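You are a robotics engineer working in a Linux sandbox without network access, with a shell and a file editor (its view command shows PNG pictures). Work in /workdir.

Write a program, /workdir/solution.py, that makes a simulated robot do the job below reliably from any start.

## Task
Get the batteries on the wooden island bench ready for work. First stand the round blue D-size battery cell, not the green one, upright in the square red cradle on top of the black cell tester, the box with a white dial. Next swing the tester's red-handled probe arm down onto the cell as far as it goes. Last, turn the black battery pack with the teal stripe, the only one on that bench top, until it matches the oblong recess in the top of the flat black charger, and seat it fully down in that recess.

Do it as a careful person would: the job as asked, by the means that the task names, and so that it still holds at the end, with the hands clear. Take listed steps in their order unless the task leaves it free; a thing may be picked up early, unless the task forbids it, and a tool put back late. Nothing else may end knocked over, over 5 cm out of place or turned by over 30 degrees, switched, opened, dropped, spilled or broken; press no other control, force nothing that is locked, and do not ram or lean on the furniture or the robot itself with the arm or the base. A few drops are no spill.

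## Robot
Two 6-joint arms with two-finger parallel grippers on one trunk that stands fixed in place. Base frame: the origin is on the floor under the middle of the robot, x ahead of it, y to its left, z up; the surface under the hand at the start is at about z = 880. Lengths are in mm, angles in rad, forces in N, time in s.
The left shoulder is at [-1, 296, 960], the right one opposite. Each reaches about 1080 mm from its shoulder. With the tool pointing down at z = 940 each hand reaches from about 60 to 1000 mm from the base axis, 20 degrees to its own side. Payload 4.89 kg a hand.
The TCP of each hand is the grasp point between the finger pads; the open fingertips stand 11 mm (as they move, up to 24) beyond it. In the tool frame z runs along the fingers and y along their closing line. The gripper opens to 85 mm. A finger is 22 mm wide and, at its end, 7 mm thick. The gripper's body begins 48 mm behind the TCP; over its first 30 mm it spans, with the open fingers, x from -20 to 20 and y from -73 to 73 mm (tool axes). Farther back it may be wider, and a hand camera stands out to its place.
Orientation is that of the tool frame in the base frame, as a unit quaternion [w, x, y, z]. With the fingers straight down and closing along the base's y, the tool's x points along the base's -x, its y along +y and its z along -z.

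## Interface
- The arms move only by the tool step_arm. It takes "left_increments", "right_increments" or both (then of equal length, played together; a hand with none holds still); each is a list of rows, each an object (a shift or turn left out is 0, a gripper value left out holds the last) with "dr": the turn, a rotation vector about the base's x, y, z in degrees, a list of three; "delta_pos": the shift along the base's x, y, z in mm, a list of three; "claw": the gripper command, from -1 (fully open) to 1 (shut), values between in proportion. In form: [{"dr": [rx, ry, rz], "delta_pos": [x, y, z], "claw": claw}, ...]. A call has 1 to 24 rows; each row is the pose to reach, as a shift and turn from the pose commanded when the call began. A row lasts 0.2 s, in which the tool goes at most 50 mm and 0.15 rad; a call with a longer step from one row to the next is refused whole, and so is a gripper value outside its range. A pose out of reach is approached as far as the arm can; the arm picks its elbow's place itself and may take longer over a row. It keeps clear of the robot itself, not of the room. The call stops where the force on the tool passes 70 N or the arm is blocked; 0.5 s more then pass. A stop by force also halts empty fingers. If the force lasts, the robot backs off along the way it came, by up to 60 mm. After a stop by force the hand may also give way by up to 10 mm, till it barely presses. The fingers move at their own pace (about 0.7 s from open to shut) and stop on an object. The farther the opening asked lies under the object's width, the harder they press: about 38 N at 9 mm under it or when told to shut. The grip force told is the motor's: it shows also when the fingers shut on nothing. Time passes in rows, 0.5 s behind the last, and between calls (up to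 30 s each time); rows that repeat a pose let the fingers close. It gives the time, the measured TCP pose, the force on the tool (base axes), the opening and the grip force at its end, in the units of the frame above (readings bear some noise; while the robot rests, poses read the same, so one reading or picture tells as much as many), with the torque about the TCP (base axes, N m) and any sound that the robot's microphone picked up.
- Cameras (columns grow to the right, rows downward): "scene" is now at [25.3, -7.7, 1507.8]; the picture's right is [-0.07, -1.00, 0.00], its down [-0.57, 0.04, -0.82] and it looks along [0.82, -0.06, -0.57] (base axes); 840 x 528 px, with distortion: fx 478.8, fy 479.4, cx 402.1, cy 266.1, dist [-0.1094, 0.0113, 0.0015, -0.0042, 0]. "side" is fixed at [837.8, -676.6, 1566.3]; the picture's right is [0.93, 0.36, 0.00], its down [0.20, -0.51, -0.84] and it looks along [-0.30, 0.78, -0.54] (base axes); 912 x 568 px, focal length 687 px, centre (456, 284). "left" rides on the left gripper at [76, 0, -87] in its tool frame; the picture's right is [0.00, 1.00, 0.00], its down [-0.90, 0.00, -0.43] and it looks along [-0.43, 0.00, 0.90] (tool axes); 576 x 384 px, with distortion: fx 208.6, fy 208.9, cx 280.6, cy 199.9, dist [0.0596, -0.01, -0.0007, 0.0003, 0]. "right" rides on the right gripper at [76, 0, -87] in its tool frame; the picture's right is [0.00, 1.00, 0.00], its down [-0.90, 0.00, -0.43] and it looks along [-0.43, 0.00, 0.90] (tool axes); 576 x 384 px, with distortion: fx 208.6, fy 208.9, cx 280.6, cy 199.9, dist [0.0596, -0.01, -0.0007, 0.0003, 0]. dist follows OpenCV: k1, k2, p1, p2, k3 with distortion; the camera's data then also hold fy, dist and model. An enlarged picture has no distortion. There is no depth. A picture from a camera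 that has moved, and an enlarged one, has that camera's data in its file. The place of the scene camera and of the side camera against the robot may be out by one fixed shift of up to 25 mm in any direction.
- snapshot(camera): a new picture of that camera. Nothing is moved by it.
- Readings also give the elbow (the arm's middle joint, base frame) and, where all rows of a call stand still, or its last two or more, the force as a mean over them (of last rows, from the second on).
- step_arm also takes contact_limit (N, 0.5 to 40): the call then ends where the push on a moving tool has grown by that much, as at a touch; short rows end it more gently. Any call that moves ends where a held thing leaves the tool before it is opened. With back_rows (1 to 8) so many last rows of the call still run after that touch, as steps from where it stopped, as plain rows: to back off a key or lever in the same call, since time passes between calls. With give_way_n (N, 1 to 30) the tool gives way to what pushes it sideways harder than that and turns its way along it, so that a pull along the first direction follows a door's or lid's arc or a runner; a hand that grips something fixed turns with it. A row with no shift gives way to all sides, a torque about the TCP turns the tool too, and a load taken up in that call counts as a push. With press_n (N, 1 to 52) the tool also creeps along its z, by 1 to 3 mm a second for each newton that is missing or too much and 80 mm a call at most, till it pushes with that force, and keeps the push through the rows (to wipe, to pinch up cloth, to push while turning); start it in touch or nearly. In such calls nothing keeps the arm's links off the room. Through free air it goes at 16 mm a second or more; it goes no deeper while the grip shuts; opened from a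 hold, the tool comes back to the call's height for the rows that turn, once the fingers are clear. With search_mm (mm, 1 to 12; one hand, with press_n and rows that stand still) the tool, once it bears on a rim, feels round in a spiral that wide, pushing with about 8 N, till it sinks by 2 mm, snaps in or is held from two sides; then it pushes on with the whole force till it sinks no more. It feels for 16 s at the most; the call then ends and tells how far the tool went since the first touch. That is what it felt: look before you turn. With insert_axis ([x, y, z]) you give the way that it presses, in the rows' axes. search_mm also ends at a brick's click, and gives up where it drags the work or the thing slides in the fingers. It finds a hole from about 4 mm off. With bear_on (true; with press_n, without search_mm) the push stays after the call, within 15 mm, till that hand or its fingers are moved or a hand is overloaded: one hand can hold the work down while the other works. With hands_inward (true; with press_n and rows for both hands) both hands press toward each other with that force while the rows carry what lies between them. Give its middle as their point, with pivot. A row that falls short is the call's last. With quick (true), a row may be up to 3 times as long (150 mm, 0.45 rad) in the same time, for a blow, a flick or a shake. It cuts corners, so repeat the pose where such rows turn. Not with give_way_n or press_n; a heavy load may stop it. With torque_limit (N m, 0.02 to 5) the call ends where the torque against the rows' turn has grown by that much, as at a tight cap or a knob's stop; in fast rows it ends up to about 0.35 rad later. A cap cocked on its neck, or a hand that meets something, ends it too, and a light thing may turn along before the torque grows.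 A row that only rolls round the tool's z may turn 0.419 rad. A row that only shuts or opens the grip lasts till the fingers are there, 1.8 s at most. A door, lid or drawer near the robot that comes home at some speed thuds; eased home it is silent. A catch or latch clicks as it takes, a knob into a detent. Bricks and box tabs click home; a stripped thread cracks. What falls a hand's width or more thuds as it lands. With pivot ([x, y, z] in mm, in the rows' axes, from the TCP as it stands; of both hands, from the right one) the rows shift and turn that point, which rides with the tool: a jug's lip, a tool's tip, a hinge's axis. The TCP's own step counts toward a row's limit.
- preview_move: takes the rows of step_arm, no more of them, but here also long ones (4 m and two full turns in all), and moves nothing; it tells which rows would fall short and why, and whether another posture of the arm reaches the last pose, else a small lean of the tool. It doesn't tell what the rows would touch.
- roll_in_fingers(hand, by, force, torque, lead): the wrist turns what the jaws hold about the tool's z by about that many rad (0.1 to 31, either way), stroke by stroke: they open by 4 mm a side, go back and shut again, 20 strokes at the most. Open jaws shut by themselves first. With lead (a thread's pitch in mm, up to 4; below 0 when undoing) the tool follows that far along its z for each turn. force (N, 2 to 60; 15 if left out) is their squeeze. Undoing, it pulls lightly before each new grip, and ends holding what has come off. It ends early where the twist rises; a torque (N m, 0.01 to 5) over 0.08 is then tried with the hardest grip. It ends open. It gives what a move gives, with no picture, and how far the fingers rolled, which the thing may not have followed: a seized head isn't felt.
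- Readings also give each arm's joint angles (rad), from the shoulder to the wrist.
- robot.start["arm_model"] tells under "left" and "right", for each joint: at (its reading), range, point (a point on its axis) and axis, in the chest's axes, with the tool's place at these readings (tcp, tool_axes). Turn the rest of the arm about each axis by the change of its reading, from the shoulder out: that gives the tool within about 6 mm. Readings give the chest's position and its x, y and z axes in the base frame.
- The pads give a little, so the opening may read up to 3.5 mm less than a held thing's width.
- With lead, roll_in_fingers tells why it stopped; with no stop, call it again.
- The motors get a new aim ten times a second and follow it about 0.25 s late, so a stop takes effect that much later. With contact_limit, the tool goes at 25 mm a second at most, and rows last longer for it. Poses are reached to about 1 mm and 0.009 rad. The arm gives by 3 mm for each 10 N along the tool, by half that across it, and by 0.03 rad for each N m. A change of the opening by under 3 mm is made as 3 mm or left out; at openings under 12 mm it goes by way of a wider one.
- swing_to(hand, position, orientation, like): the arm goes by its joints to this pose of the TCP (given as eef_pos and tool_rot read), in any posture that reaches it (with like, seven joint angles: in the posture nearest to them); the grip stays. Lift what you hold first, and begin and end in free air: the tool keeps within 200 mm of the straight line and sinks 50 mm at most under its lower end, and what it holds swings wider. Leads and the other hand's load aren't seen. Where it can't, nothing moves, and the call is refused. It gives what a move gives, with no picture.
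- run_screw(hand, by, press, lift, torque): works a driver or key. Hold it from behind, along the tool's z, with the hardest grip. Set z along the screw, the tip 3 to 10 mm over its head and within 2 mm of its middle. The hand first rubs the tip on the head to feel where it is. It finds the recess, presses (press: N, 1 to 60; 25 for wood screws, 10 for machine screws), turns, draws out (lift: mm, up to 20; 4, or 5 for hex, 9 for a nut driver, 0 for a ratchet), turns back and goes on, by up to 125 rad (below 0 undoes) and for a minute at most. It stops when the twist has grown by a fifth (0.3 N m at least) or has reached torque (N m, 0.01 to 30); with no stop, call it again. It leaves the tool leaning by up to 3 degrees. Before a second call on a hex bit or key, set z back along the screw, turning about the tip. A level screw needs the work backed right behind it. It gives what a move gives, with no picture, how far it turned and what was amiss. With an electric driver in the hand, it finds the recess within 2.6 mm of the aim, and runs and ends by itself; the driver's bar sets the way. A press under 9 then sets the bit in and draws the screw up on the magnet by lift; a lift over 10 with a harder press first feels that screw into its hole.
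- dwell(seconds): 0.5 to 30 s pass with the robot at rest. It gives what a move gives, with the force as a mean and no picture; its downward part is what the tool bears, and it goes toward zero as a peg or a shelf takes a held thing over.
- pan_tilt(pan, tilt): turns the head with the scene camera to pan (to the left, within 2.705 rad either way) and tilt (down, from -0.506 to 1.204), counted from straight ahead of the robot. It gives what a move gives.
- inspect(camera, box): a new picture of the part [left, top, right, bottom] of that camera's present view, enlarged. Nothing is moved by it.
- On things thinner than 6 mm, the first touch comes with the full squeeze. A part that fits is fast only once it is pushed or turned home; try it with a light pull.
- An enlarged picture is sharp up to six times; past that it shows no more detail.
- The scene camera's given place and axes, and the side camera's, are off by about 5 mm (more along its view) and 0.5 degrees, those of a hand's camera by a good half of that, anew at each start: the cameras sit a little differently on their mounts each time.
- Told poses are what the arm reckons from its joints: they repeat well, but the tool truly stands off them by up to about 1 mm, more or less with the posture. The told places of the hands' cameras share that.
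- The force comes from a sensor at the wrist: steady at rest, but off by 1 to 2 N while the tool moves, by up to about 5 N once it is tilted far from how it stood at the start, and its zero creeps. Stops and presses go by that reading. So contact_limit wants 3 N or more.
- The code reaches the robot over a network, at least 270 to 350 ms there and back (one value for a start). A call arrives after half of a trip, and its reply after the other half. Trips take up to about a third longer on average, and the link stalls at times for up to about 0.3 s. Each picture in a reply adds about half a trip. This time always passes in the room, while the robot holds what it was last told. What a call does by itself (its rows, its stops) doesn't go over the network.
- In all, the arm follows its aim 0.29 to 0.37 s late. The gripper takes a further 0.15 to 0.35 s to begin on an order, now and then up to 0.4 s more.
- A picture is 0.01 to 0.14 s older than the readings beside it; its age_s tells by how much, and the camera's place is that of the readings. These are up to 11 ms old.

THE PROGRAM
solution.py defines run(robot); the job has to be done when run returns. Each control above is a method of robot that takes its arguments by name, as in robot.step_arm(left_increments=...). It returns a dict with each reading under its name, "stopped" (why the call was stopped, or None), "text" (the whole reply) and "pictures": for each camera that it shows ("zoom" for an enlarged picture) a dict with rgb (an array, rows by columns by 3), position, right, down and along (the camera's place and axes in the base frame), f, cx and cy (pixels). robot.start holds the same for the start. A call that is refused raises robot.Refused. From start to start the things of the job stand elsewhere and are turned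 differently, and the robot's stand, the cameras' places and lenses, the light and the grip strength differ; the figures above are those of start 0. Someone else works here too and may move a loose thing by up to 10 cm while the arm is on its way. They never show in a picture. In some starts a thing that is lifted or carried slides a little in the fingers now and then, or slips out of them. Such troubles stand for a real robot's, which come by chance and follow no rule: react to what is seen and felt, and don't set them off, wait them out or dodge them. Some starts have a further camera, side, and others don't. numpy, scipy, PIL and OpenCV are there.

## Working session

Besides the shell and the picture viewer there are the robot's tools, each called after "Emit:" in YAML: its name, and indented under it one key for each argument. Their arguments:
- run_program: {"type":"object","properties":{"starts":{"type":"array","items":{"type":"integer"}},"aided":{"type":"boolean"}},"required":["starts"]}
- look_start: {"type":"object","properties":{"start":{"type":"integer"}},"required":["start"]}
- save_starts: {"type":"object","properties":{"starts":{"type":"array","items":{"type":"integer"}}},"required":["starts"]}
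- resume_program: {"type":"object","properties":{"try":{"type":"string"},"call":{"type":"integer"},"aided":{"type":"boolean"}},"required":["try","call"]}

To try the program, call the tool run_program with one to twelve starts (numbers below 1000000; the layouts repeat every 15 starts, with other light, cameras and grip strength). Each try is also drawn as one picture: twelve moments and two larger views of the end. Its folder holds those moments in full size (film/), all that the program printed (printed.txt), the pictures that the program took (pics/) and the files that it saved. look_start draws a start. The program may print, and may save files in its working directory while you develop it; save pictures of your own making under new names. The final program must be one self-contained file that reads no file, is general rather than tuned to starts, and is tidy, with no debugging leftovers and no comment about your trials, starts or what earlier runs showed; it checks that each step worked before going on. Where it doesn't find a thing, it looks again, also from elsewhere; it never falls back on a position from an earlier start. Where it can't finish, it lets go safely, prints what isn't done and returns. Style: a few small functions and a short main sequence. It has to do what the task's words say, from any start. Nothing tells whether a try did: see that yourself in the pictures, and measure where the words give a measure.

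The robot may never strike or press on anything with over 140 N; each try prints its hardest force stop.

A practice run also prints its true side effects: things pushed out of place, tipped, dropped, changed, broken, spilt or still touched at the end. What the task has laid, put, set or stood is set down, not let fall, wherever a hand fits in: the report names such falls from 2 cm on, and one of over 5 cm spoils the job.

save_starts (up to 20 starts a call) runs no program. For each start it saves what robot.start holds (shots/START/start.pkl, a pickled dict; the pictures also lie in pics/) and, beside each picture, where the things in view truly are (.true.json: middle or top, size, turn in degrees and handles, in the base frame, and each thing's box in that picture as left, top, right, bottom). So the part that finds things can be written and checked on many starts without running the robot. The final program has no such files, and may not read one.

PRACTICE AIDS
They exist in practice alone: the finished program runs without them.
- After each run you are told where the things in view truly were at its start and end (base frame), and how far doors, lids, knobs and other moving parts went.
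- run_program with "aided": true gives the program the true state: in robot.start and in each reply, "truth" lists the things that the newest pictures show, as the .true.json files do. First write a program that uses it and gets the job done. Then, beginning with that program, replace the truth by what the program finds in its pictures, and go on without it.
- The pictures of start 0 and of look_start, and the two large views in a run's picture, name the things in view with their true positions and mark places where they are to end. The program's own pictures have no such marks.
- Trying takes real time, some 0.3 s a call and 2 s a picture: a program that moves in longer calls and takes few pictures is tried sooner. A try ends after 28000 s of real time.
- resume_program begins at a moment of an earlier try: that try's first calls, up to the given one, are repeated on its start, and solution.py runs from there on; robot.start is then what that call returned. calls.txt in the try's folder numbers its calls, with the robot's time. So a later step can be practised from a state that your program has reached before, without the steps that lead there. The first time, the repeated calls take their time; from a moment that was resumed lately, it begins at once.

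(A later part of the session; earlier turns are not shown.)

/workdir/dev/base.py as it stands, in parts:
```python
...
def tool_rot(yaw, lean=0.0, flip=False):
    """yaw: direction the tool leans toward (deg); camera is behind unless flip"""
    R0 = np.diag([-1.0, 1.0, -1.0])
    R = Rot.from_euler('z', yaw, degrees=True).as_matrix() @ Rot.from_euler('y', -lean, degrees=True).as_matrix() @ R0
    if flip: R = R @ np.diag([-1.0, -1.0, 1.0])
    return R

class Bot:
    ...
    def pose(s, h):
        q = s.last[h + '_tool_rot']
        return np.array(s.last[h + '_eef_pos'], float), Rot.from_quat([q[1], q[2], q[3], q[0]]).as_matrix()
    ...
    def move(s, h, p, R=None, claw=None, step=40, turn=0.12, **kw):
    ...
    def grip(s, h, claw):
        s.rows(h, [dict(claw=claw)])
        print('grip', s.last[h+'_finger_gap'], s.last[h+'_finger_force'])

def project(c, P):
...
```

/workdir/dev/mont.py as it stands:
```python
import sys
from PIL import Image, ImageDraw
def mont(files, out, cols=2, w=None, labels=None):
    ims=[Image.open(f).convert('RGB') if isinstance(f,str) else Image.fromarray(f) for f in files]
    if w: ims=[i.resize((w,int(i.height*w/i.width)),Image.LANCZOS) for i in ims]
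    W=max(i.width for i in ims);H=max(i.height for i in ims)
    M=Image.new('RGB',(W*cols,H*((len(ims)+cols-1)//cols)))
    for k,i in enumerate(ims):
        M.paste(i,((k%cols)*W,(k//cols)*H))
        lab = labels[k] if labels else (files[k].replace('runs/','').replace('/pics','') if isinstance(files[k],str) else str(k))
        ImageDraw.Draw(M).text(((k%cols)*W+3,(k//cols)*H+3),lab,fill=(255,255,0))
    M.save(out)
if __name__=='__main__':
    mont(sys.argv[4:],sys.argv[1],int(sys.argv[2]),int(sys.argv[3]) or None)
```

View /tmp/a.png

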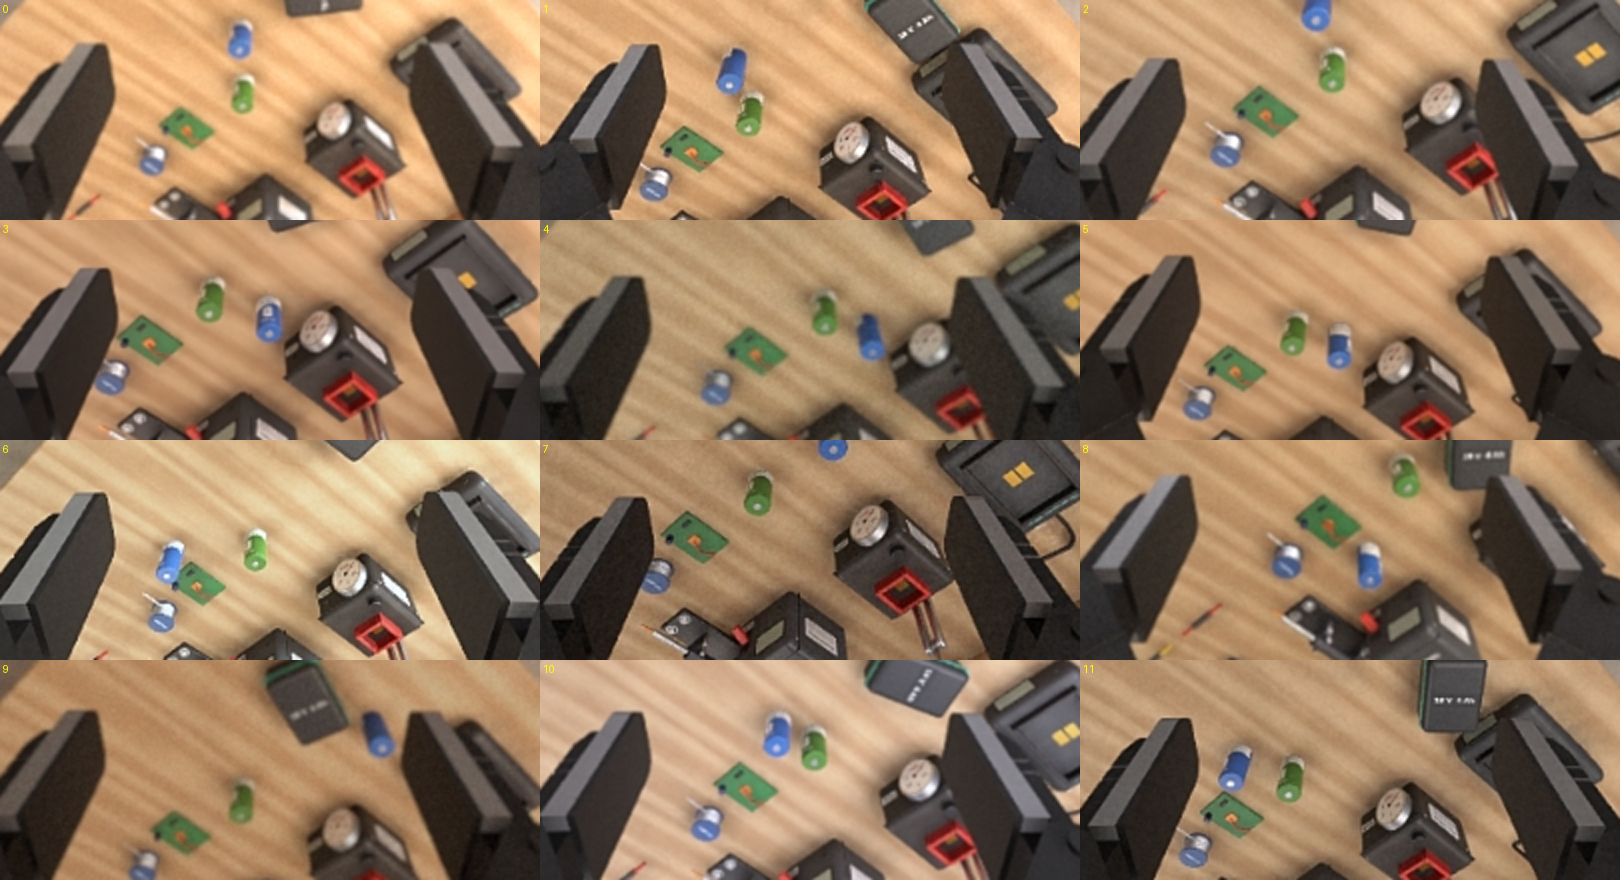

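```bash
cd /workdir; cat >> dev/base.py <<'E'

def U(yaw):
    return np.array([np.cos(np.radians(yaw)), np.sin(np.radians(yaw)), 0.0])
UP = np.array([0, 0, 1.0])
def claw(gap): return float(np.clip(1 - 2 * gap / 85, -1, 1))

class Rec(Bot):
    """dev helper: takes pictures and keeps them with the truth"""
    def __init__(s, robot, h='right'):
        super().__init__(robot); s.h = h; s.shots = []; s.T = {}
        c = robot.start['pictures'][h]; p, R = s.pose(h)
        s.mount = {k: R.T @ c[k] for k in ('right', 'down', 'along')}; s.mount['position'] = R.T @ (c['position'] - p)
        s.c0 = {k: v for k, v in c.items() if k != 'rgb'}
        s.note(robot.start)
    def note(s, r):
        for t in r.get('truth', []): s.T[t['name']] = t
    def cam(s):
        p, R = s.pose(s.h); c = dict(s.c0)
        for k, v in s.mount.items(): c[k] = R @ v
        c['position'] = c['position'] + p
        return c
    def keep(s, tag, pic, r):
        s.note(r)
        pic = dict(pic); rgb = pic.pop('rgb'); pic['png'] = cv2.imencode('.png', rgb)[1]
        s.shots.append(dict(tag=tag, pic=pic, pose=s.pose(s.h), gap=s.last[s.h + '_finger_gap'], truth=r.get('truth'), T=dict(s.T)))
    def snap(s, tag, cam=None):
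        cam = cam or s.h
        r = s.r.snapshot(camera=cam); s.keep(tag, r['pictures'][cam], r)
    def zoom(s, tag, P, rad):
        c = s.cam(); u, v = project(c, np.array(P, float))[0]
        h = max(32, rad * c['f'] / ((np.array(P) - c['position']) @ c['along']))
        h = min(h, 192); u = np.clip(u, 1.5 * h, 576 - 1.5 * h); v = np.clip(v, h, 384 - h)
        r = s.r.inspect(camera=s.h, box=[int(u - 1.5 * h), int(v - h), int(u + 1.5 * h), int(v + h)])
        s.keep(tag, r['pictures']['zoom'], r)
    def aim(s, P, R, dist):
        """TCP place at which the camera looks straight at P from dist"""
        return np.array(P) - R @ (s.mount['position'] + dist * s.mount['along'])
    def save(s):
        pickle.dump(s.shots, open('shots.pkl', 'wb'))
E
cat dev/base.py > solution.py; cat >> solution.py <<'E'

def run(robot):
    b = Rec(robot); h = 'right'; T = b.T
    try:
        job(b, h, T, robot)
    finally:
        b.save()

def job(b, h, T, robot):
    r = b.move('left', [380, 330, 1300], tool_rot(0))
    print('keys', list(r), 'truth' in r and r['truth'])
    print(robot.preview_move(right_increments=[dict(delta_pos=[20, 10, 0])]))
    b.move(h, [380, -380, 1300], tool_rot(0))
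    robot.pan_tilt(pan=-0.1, tilt=0.75)
    b.snap('scene', 'scene')
    cr = np.array(T['cell tester cradle']['top']); dk = np.array(T['charger dock']['top'])
    yaw = T['cell tester cradle']['yaw'] + 90
    # calibration views of the charger's contacts
    for y, l, d in ((yaw, 15, 300), (yaw - 70, 0, 260), (yaw - 140, 0, 220), (yaw, 15, 200)):
        R = tool_rot(y, l); b.move(h, b.aim(dk, R, d), R); b.zoom('dock', dk, 75)
        if d == 300: b.snap('wide')
    b.zoom('dockz', dk, 20)
    RC = tool_rot(yaw, 22)
    b.move(h, cr + UP * 170 - U(yaw) * 90, RC); b.zoom('tester', cr + UP * 80, 130); b.zoom('cradle', cr, 45)
    b.move(h, cr + UP * 100 - U(yaw) * 30, RC); b.zoom('cradle', cr, 45)
    b.move(h, cr + UP * 170 - U(yaw) * 90, RC)
    # cell
    b.snap('scene', 'scene')
    for k in range(3):
        c = np.array(T['blue d cell']['centre'])
        R = tool_rot(25, 0); b.move(h, b.aim(c, R, 280), R); b.zoom('celltop', c, 130)
        if np.linalg.norm(c - T['blue d cell']['centre']) < 3: break
    c = np.array(T['blue d cell']['centre'])
    g = np.array(T['green d cell']['centre']) if 'green d cell' in T else c + [500, 0, 0]
    ys = np.arange(-30, 91, 10); others = [g, cr, cr - U(yaw) * 50]
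    def clear(y):
        return min(np.linalg.norm((c + s * U(y + 90) * 35 - o)[:2]) - rr for s in (1, -1) for o, rr in zip(others, (17, 50, 40)))
    y = max(ys, key=lambda y: min(clear(y), 40) - abs(y - yaw) * 0.01)
    R = tool_rot(y, 22)
    for k in range(3):
        c = np.array(T['blue d cell']['centre'])
        b.move(h, c + UP * 90, R, claw=claw(56)); b.zoom('cell', c, 55)
        if np.linalg.norm(c - T['blue d cell']['centre']) < 3: break
    b.move(h, c + UP * 14, R, step=20); b.zoom('cellopen', c, 50); b.grip(h, 1); b.zoom('cellheld0', c, 50)
    b.move(h, c + UP * 134, R); b.zoom('cellheld1', b.pose(h)[0] - UP * 14, 50); print(T['blue d cell'])
    b.move(h, cr + UP * 85 - U(yaw) * 40, RC); b.move(h, cr + UP * 75, RC); b.zoom('cellheld2', b.pose(h)[0] - UP * 24, 60); print(T['blue d cell'])
    off = np.array(T['blue d cell']['centre']) - b.pose(h)[0]
    b.move(h, cr + UP * 55 - off, RC)
    b.move(h, cr + UP * 26 - off, RC, contact_limit=6); print(b.last['text'][-300:])
    b.zoom('cellin', cr + UP * 30, 60); print(T['blue d cell'])
    b.grip(h, claw(50)); b.move(h, b.pose(h)[0] - RC[:, 2] * 70, RC); b.zoom('celldone', cr + UP * 30, 60); print(T['blue d cell'])
    # probe
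    pv = np.array(T['cell tester probe']['pivot']); r0 = 105
    RP = tool_rot(yaw, 30)
    b.move(h, pv + UP * (r0 + 20) - U(yaw) * 50, RP); b.zoom('probe', pv + UP * 70, 90)
    b.move(h, pv + UP * r0, RP, step=20); b.grip(h, claw(12)); b.zoom('probeheld', pv + UP * 80, 60)
    for a0, a1 in ((0, 20), (20, 40), (40, 60), (60, 80), (80, 100)):
        p0 = b.pose(h)[0]
        rows = [dict(delta_pos=(pv + r0 * (UP * np.cos(a) - U(yaw) * np.sin(a)) - p0).tolist()) for a in np.radians(np.linspace(a0, a1, 6)[1:])]
        r = b.rows(h, rows, **(dict(contact_limit=8) if a1 > 90 else {}))
        b.zoom('swing', pv + UP * 30 - U(yaw) * 30, 90)
        print(a1, r['stopped'], r[h + '_eef_pos'], r[h + '_wrist_force'], r[h + '_ft_torque'], r[h + '_finger_gap'], T['cell tester probe'], T['blue d cell']['centre'], T['blue d cell']['tilt'])
    b.grip(h, claw(40)); b.move(h, b.pose(h)[0] + UP * 100, RP); b.zoom('probedone', pv - U(yaw) * 60, 90); print(T['cell tester probe'])
    # pack
    b.snap('scene', 'scene')
    for k in range(3):
        c = np.array(T['battery pack']['centre'])
        R = tool_rot(25, 0); b.move(h, b.aim(c, R, 280), R, claw=-1); b.zoom('packtop', c, 130)
        if np.linalg.norm(c - T['battery pack']['centre']) < 3: break
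    for k in range(3):
        c = np.array(T['battery pack']['centre']); y = (T['battery pack']['yaw'] + 90 - 35 + 90) % 180 + 35 - 90
        R = tool_rot(y, 15)
        b.move(h, c + UP * 100, R); b.zoom('pack', c, 90)
        if np.linalg.norm(c - T['battery pack']['centre']) < 3: break
    b.move(h, c + UP * 11, R, step=20); b.zoom('packopen', c - U(y) * 30, 70); b.grip(h, 1); b.zoom('packheld0', c - U(y) * 30, 70)
    b.move(h, c + UP * 100, R); b.zoom('packheld1', b.pose(h)[0] - UP * 11 - U(y) * 30, 70); print(T['battery pack'])
    RD = tool_rot(yaw, 15)
    b.move(h, dk + UP * 70, RD); b.zoom('packheld2', b.pose(h)[0] - UP * 11 - U(yaw) * 30, 70); print(T['battery pack'])
    off = np.array(T['battery pack']['centre']) - b.pose(h)[0]
    b.move(h, dk + UP * 46 - off, RD)
    b.move(h, dk + UP * 20 - off, RD, contact_limit=12); print(b.last['text'][-300:])
    b.zoom('packin', dk + UP * 26 - U(yaw) * 30, 70); print(T['battery pack'])
    b.grip(h, -1); b.move(h, b.pose(h)[0] + UP * 120, RD); b.zoom('packdone', dk + UP * 26, 90); print(T['battery pack'])
E
```

```text
(no output)
```

Emit:
run_program:
  starts: [0]
  aided: true

```text
start 0: the program ran to its end; ended at 107 s after 78 calls; force stops 0; side effects: none; picture: runs/003_start0/film.png
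truly, at the start (base frame, mm): blue d cell middle [610.0, -211.0, 910.0], turned -36.0 degrees; cell tester cradle top [824.0, -25.0, 955.0], turned -45.0 degrees; cell tester probe middle [853.0, 4.0, 1100.0], turned to 0.0 degrees (shut 0.0, open 90.0); battery pack middle [525.0, -97.0, 906.0], turned -172.0 degrees; charger dock top [677.0, 111.0, 920.0], turned -45.0 degrees
truly, at the end (base frame, mm): blue d cell middle [819.0, -30.0, 985.0], turned -32.0 degrees; cell tester cradle top [820.0, -30.0, 955.0], turned -46.0 degrees; cell tester probe middle [791.0, -58.0, 1019.0], turned to 89.3 degrees (shut 0.0, open 90.0); battery pack middle [678.0, 111.0, 946.0], turned 135.0 degrees; charger dock top [677.0, 111.0, 920.0], turned -45.0 degrees; pack charger middle [682.0, 117.0, 906.0], turned -45.0 degrees; cell test button middle [760.0, -40.0, 962.0], slid to -0.0 (shut 0.0, open 5.0); pack charger cord middle [835.0, 180.0, 919.0]; cell tester middle [808.0, -41.0, 952.0], turned -46.0 degrees; pack charger plug middle [902.0, 209.0, 1010.0], turned -45.0 degrees; green d cell middle [711.0, -208.0, 910.0], turned -45.0 degrees; soldering station middle [994.0, -166.0, 927.0], turned -45.0 degrees
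truly, parts that move: cell tester probe turns from 0 (shut) to 90 (open) degrees: 0 at the start, 0 to 89.4 on the way, 89.3 at the end; cell test button slides from 0 (shut) to 5 (open) mm: -0 at the start, -0 to -0 on the way, -0 at the end; batteries drawer slides from 0 (shut) to 336 (open) mm: 0 at the start, 0 to 0 on the way, 0 at the end; soldering station switch turns from 0 (shut) to 50 (open) degrees: -0 at the start, -0 to -0 on the way, -0 at the end
0 None [779.7, -69.4, 997.5] [0.4, 0.1, 1.4] [-0.09, 0.16, 0.02] 11.9 {'name': 'cell tester probe', 'centre': [791.0, -58.0, 1019.0], 'handles': [[783.0, -67.0, 1019.0]], 'moves': 'turns', 'axis': [0.7, -0.71, 0.0], 'pivot': [850.0, -1.0, 1017.0], 'now': 89.3, 'shut_open': [0.0, 90.0]} [819.0, -30.0, 985.0] 0
grip 40.0 0.0
move right [ 779.8  -69.4 1097.7] err [-0.3  0.   0.3] stopped None F [0.6, 0.0, 0.1] gap 40.0 t 80.0
{'name': 'cell tester probe', 'centre': [791.0, -58.0, 1019.0], 'handles': [[783.0, -67.0, 1019.0]], 'moves': 'turns', 'axis': [0.7, -0.71, 0.0], 'pivot': [850.0, -1.0, 1017.0], 'now': 89.3, 'shut_open': [0.0, 90.0]}
move right [ 484.5 -114.4 1071.6] err [-0.  -0.5 -0.7] stopped None F [0.3, 0.6, 0.0] gap 85.3 t 83.7
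move right [ 525.  -97. 1006.] err [0.3 0.5 0.6] stopped None F [0.5, 0.7, 0.7] gap 85.3 t 87.4
move right [525. -97. 917.] err [ 0.3  0.2 -0.3] stopped None F [0.8, 0.5, 0.8] gap 85.3 t 89.9
grip 69.9 37.7
move right [ 525.  -97. 1006.] err [ 0.2 -0.4 -0.4] stopped None F [0.8, 0.7, -6.3] gap 69.9 t 95.0
{'name': 'battery pack', 'centre': [525.0, -98.0, 995.0], 'size': [70.0, 106.0, 52.0], 'yaw': -172.0, 'tilt': 1, 'foot_top_z': [968.0, 1021.0]}
move right [677. 111. 990.] err [-0.3  0.3 -0.3] stopped None F [0.2, 0.0, -6.0] gap 69.9 t 98.3
{'name': 'battery pack', 'centre': [676.0, 110.0, 979.0], 'size': [70.0, 106.0, 52.0], 'yaw': 135.0, 'tilt': 0, 'foot_top_z': [952.0, 1005.0]}
move right [677.7 112.3 976.7] err [-0.4  0.6  0.5] stopped None F [0.3, 0.0, -5.1] gap 69.9 t 100.1
move right [677.7 112.3 950.7] err [ 0.7 -0.5  6.4] stopped stopped in row 1 (right hand): the force on the tool changed by as much as was asked; the commanded pose now lies on the row's line, as far along as the tool got F [0.0, -0.1, -4.5] gap 69.9 t 102.5
]
chest position: [-0.1, 0.0, 960.0]
chest axes: [[1.0, 0.0, -0.0001], [0.0, 1.0, 0.0], [0.0001, 0.0, 1.0]]
head pan, tilt: [-0.099, 0.75]
stopped in row 1 (right hand): the force on the tool changed by as much as was asked; the commanded pose now lies on the row's line, as far along as the tool got
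{'name': 'battery pack', 'centre': [678.0, 111.0, 946.0], 'size': [70.0, 106.0, 52.0], 'yaw': 135.0, 'tilt': 0, 'foot_top_z': [920.0, 972.0]}
grip 85.3 0.1
move right [ 678.   112.2 1077.2] err [ 0.3 -0.9 -0.5] stopped None F [0.1, 0.5, -0.2] gap 85.3 t 106.2
{'name': 'battery pack', 'centre': [678.0, 111.0, 946.0], 'size': [70.0, 106.0, 52.0], 'yaw': 135.0, 'tilt': 0, 'foot_top_z': [920.0, 972.0]}
```

```bash
cd /workdir; cut -c1-420 runs/003_start0/printed.txt | sed -n 1,48p | sed -e "s/'name': //g; s/'size': [^]]*], //g; s/'moves.*'pivot/'pivot/"
```

```text
move left [ 380  330 1300] err [-0.4 -0.6  0.4] stopped None F [-0.7, -0.3, -0.4] gap 85.3 t 2.1
keys ['stopped', 'text', 'clock', 'left_eef_pos', 'left_tool_rot', 'left_wrist_force', 'left_ft_torque', 'left_finger_gap', 'left_finger_force', 'left_joint angles', 'left_elbow', 'right_eef_pos', 'right_tool_rot', 'right_wrist_force', 'right_ft_torque', 'right_finger_gap', 'right_finger_force', 'right_joint angles', 'right_elbow', "left joints allow a turn about the tool's z of", 'chest position', 'chest axes', 'hea
{'stopped': None, 'text': 'every row is in reach', 'every row is in reach': '', 'truth': [{'blue d cell', 'centre': [610.0, -211.0, 910.0], 'yaw': -36.0, 'tilt': 0, 'foot_top_z': [880.0, 940.0]}, {'cell tester cradle', 'top': [824.0, -25.0, 955.0], 'yaw': -45.0}, {'cell tester probe', 'centre': [853.0, 4.0, 1100.0], 'handles': [[853.0, 4.0, 111
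move right [ 380 -380 1300] err [-0.6  0.4 -0.1] stopped None F [-0.2, 0.5, 0.3] gap 85.3 t 4.7
move right [ 606.5   42.4 1083.8] err [-0.2 -0.1 -0.3] stopped None F [-0.4, -0.5, 0.5] gap 85.3 t 10.5
move right [ 645.5  127.2 1067.6] err [ 0.  -0.8  0.2] stopped None F [-0.2, -0.2, 0.0] gap 85.3 t 14.8
move right [ 679.9  129.  1031.5] err [0.7 0.5 0.4] stopped None F [-0.4, -0.4, 0.2] gap 85.3 t 18.6
move right [ 652.4   88.3 1007.7] err [-0.2  0.3 -0.4] stopped None F [0.4, 0.1, 0.6] gap 85.3 t 24.3
move right [ 760.4  -88.6 1125. ] err [ 0.1 -1.2  0.2] stopped None F [0.3, 0.7, 0.4] gap 85.3 t 27.6
move right [ 802.8  -46.2 1055. ] err [0.2 0.8 0. ] stopped None F [0.3, -0.1, 0.6] gap 85.3 t 30.2
move right [ 760.4  -88.6 1125. ] err [-0.4 -0.2 -0.6] stopped None F [0.4, 0.5, -0.1] gap 85.3 t 32.3
move right [ 569.5 -228.4 1075.6] err [-0.  -0.5  0.4] stopped None F [-0.4, 0.0, 0.1] gap 85.3 t 35.3
move right [ 610. -211. 1000.] err [0.2 0.7 0.7] stopped None F [-0.1, 0.1, 0.9] gap 56.3 t 37.5
move right [ 610. -211.  924.] err [ 0.   0.4 -0.6] stopped None F [0.1, 0.3, 1.1] gap 56.3 t 39.9
grip 31.9 37.6
move right [ 610. -211. 1044.] err [ 0.   0.  -0.1] stopped None F [-0.1, 0.0, -1.2] gap 31.9 t 45.3
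{'blue d cell', 'centre': [610.0, -211.0, 1030.0], 'yaw': -36.0, 'tilt': 0, 'foot_top_z': [1000.0, 1060.0]}
move right [ 795.7  -53.3 1040. ] err [-0.3  0.5  0.1] stopped None F [0.3, 0.1, -0.8] gap 31.9 t 48.2
move right [ 824.  -25. 1030.] err [ 0.1 -0.7  0. ] stopped None F [-0.1, 0.4, -0.6] gap 31.9 t 49.6
{'blue d cell', 'centre': [824.0, -26.0, 1016.0], 'yaw': -31.0, 'tilt': 0, 'foot_top_z': [986.0, 1046.0]}
move right [ 824.1  -24.7 1024. ] err [ 0.6  0.  -0.2] stopped None F [-0.3, 0.3, -0.7] gap 31.9 t 51.3
move right [824.1 -24.7 995. ] err [-0.8  0.   3.6] stopped stopped in row 1 (right hand): the force on the tool changed by as much as was asked; the commanded pose now lies on the row's line, as far along as the tool got F [0.6, 0.5, 1.3] gap 31.9 t 53.7
 -2.443]
chest position: [-0.2, 0.0, 960.0]
chest axes: [[1.0, 0.0, 0.0], [0.0, 1.0, 0.0], [0.0, 0.0, 1.0]]
head pan, tilt: [-0.099, 0.75]
stopped in row 1 (right hand): the force on the tool changed by as much as was asked; the commanded pose now lies on the row's line, as far along as the tool got
{'blue d cell', 'centre': [823.0, -25.0, 985.0], 'yaw': -31.0, 'tilt': 0, 'foot_top_z': [955.0, 1015.0]}
grip 49.9 0.1
move right [ 804.8  -43.2 1063.5] err [ 0.5 -0.2 -0. ] stopped None F [0.4, 0.3, 0.0] gap 49.9 t 57.2
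{'blue d cell', 'centre': [823.0, -25.0, 985.0], 'yaw': -31.0, 'tilt': 0, 'foot_top_z': [955.0, 1015.0]}
move right [ 817.6  -31.4 1142. ] err [-0.3 -0.1  0.1] stopped None F [0.8, 0.5, 0.6] gap 49.9 t 59.3
move right [ 853.    4. 1122.] err [0.1 1.1 0.1] stopped None F [0.4, -0.3, 0.7] gap 49.9 t 61.4
grip 12.5 1.1
20 None [827.5, -21.9, 1115.5] [0.6, 1.2, -0.5] [-0.06, 0.11, 0.0] 12.5 {'cell tester probe', 'centre': [828.0, -22.0, 1091.0], 'handles': [[824.0, -25.0, 1102.0]], 'pivot': [853.0, 4.0, 1017.0], 'now': 25.8, 'shut_open': [0.0, 90.0]} [823.0, -26.0, 985.0] 0
40 None [805.8, -43.6, 1097.5] [1.5, 0.5, 0.4] [-0.11, 0.09, -0.01] 12.5 {'cell tester probe', 'centre': [808.0, -42.0, 1070.0], 'handles': [[801.0, -48.0, 1078.0]], 'pivot': [853.0, 2.0, 1017.0], 'now': 49.9, 'shut_open': [0.0, 90.0]} [823.0, -27.0, 985.0] 0
60 None [788.3, -60.8, 1069.7] [0.3, 1.0, 0.8] [-0.06, 0.16, 0.02] 12.5 {'cell tester probe', 'centre': [795.0, -54.0, 1041.0], 'handles': [[787.0, -62.0, 1045.0]], 'pivot': [851.0, 1.0, 1017.0], 'now': 73.1, 'shut_open': [0.0, 90.0]} [821.0, -28.0, 985.0] 0
80 None [780.0, -68.7, 1036.3] [0.4, 0.5, 3.1] [-0.05, 0.17, 0.03] 12.5 {'cell tester probe', 'centre': [791.0, -58.0, 1018.0], 'handles': [[783.0, -66.0, 1018.0]], 'pivot': [850.0, 0.0, 1017.0], 'now': 89.4, 'shut_open': [0.0, 90.0]} [820.0, -30.0, 985.0] 0
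100 None [779.7, -69.4, 997.5] [0.4, 0.1, 1.4] [-0.09, 0.16, 0.02] 11.9 {'cell tester probe', 'centre': [791.0, -58.0, 1019.0], 'handles': [[783.0, -67.0, 1019.0]], 'pivot': [850.0, -1.0, 1017.0], 'now': 89.3, 'shut_open': [0.0, 90.0]} [819.0, -30.0, 985.0] 0
grip 40.0 0.0
move right [ 779.8  -69.4 1097.7] err [-0.3  0.   0.3] stopped None F [0.6, 0.0, 0.1] gap 40.0 t 80.0
{'cell tester probe', 'centre': [791.0, -58.0, 1019.0], 'handles': [[783.0, -67.0, 1019.0]], 'pivot': [850.0, -1.0, 1017.0], 'now': 89.3, 'shut_open': [0.0, 90.0]}
move right [ 484.5 -114.4 1071.6] err [-0.  -0.5 -0.7] stopped None F [0.3, 0.6, 0.0] gap 85.3 t 83.7
move right [ 525.  -97. 1006.] err [0.3 0.5 0.6] stopped None F [0.5, 0.7, 0.7] gap 85.3 t 87.4
move right [525. -97. 917.] err [ 0.3  0.2 -0.3] stopped None F [0.8, 0.5, 0.8] gap 85.3 t 89.9
grip 69.9 37.7
move right [ 525.  -97. 1006.] err [ 0.2 -0.4 -0.4] stopped None F [0.8, 0.7, -6.3] gap 69.9 t 95.0
{'battery pack', 'centre': [525.0, -98.0, 995.0], 'yaw': -172.0, 'tilt': 1, 'foot_top_z': [968.0, 1021.0]}
```

View /workdir/runs/003_start0/film.png

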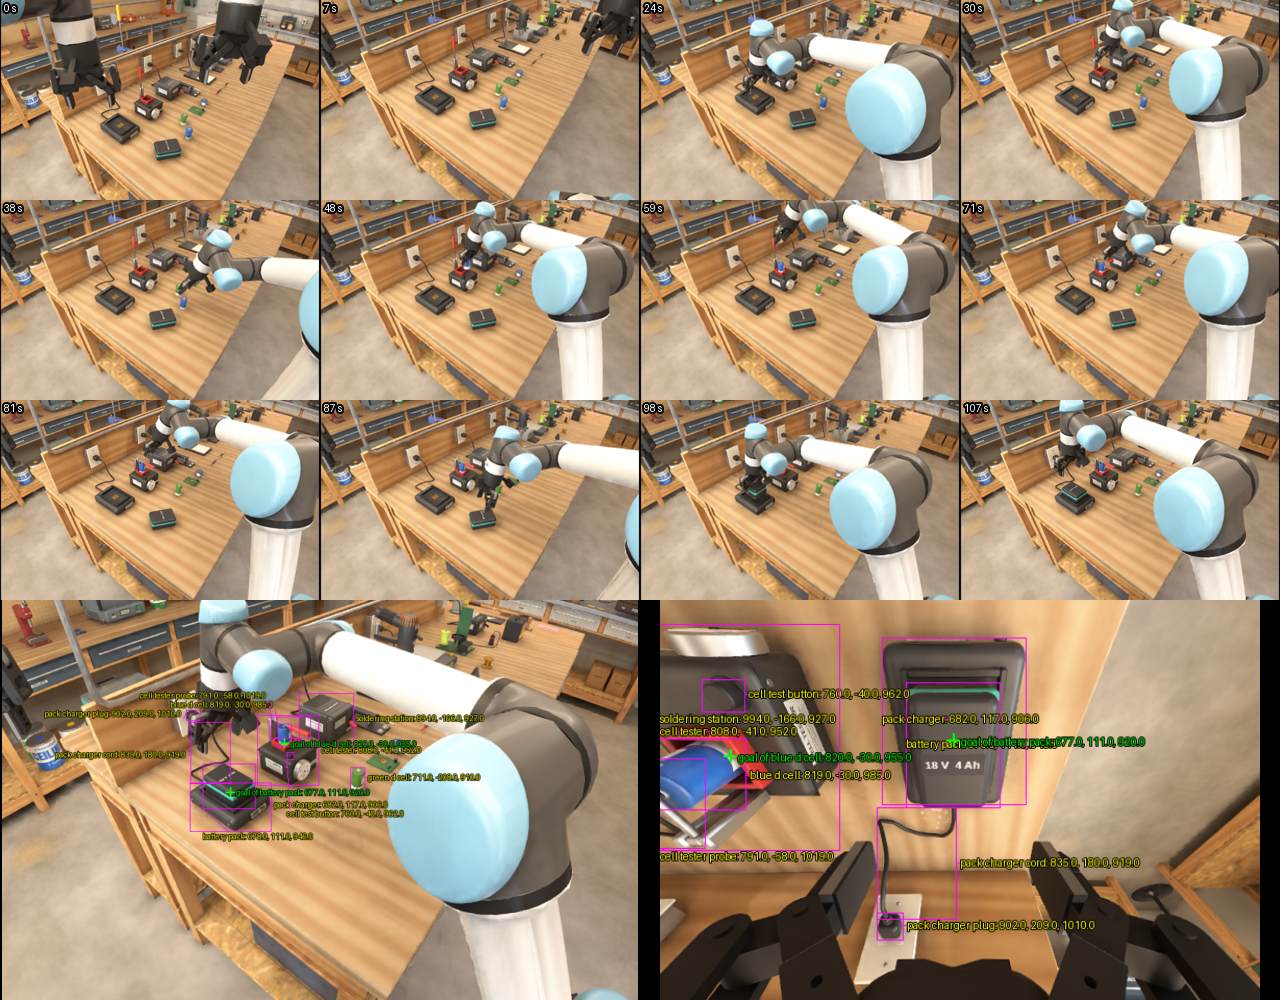

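```bash
cd /workdir; cat > dev/ld.py <<'E'
import pickle, cv2, glob, sys, numpy as np
sys.path.insert(0,'/workdir/dev')
from mont import mont
def load(run):
    S=pickle.load(open(glob.glob(f'/workdir/runs/{run}*/shots.pkl')[0],'rb'))
    for s in S:
        s['pic']['rgb']=cv2.imdecode(s['pic'].pop('png'),1)
    return S
E
python3 -c "
import sys; sys.path.insert(0,'dev')
from ld import *
S=load('003')
print([s['tag'] for s in S])
A=[s for s in S if s['tag']!='scene']
mont([s['pic']['rgb'] for s in A[:18]],'/tmp/a.png',4,420,[s['tag'] for s in A[:18]])
mont([s['pic']['rgb'] for s in A[18:]],'/tmp/b.png',4,420,[s['tag'] for s in A[18:]])
"
```

```text
['scene', 'dock', 'wide', 'dock', 'dock', 'dock', 'dockz', 'tester', 'cradle', 'cradle', 'scene', 'celltop', 'cell', 'cellopen', 'cellheld0', 'cellheld1', 'cellheld2', 'cellin', 'celldone', 'probe', 'probeheld', 'swing', 'swing', 'swing', 'swing', 'swing', 'probedone', 'scene', 'packtop', 'pack', 'packopen', 'packheld0', 'packheld1', 'packheld2', 'packin', 'packdone']
```

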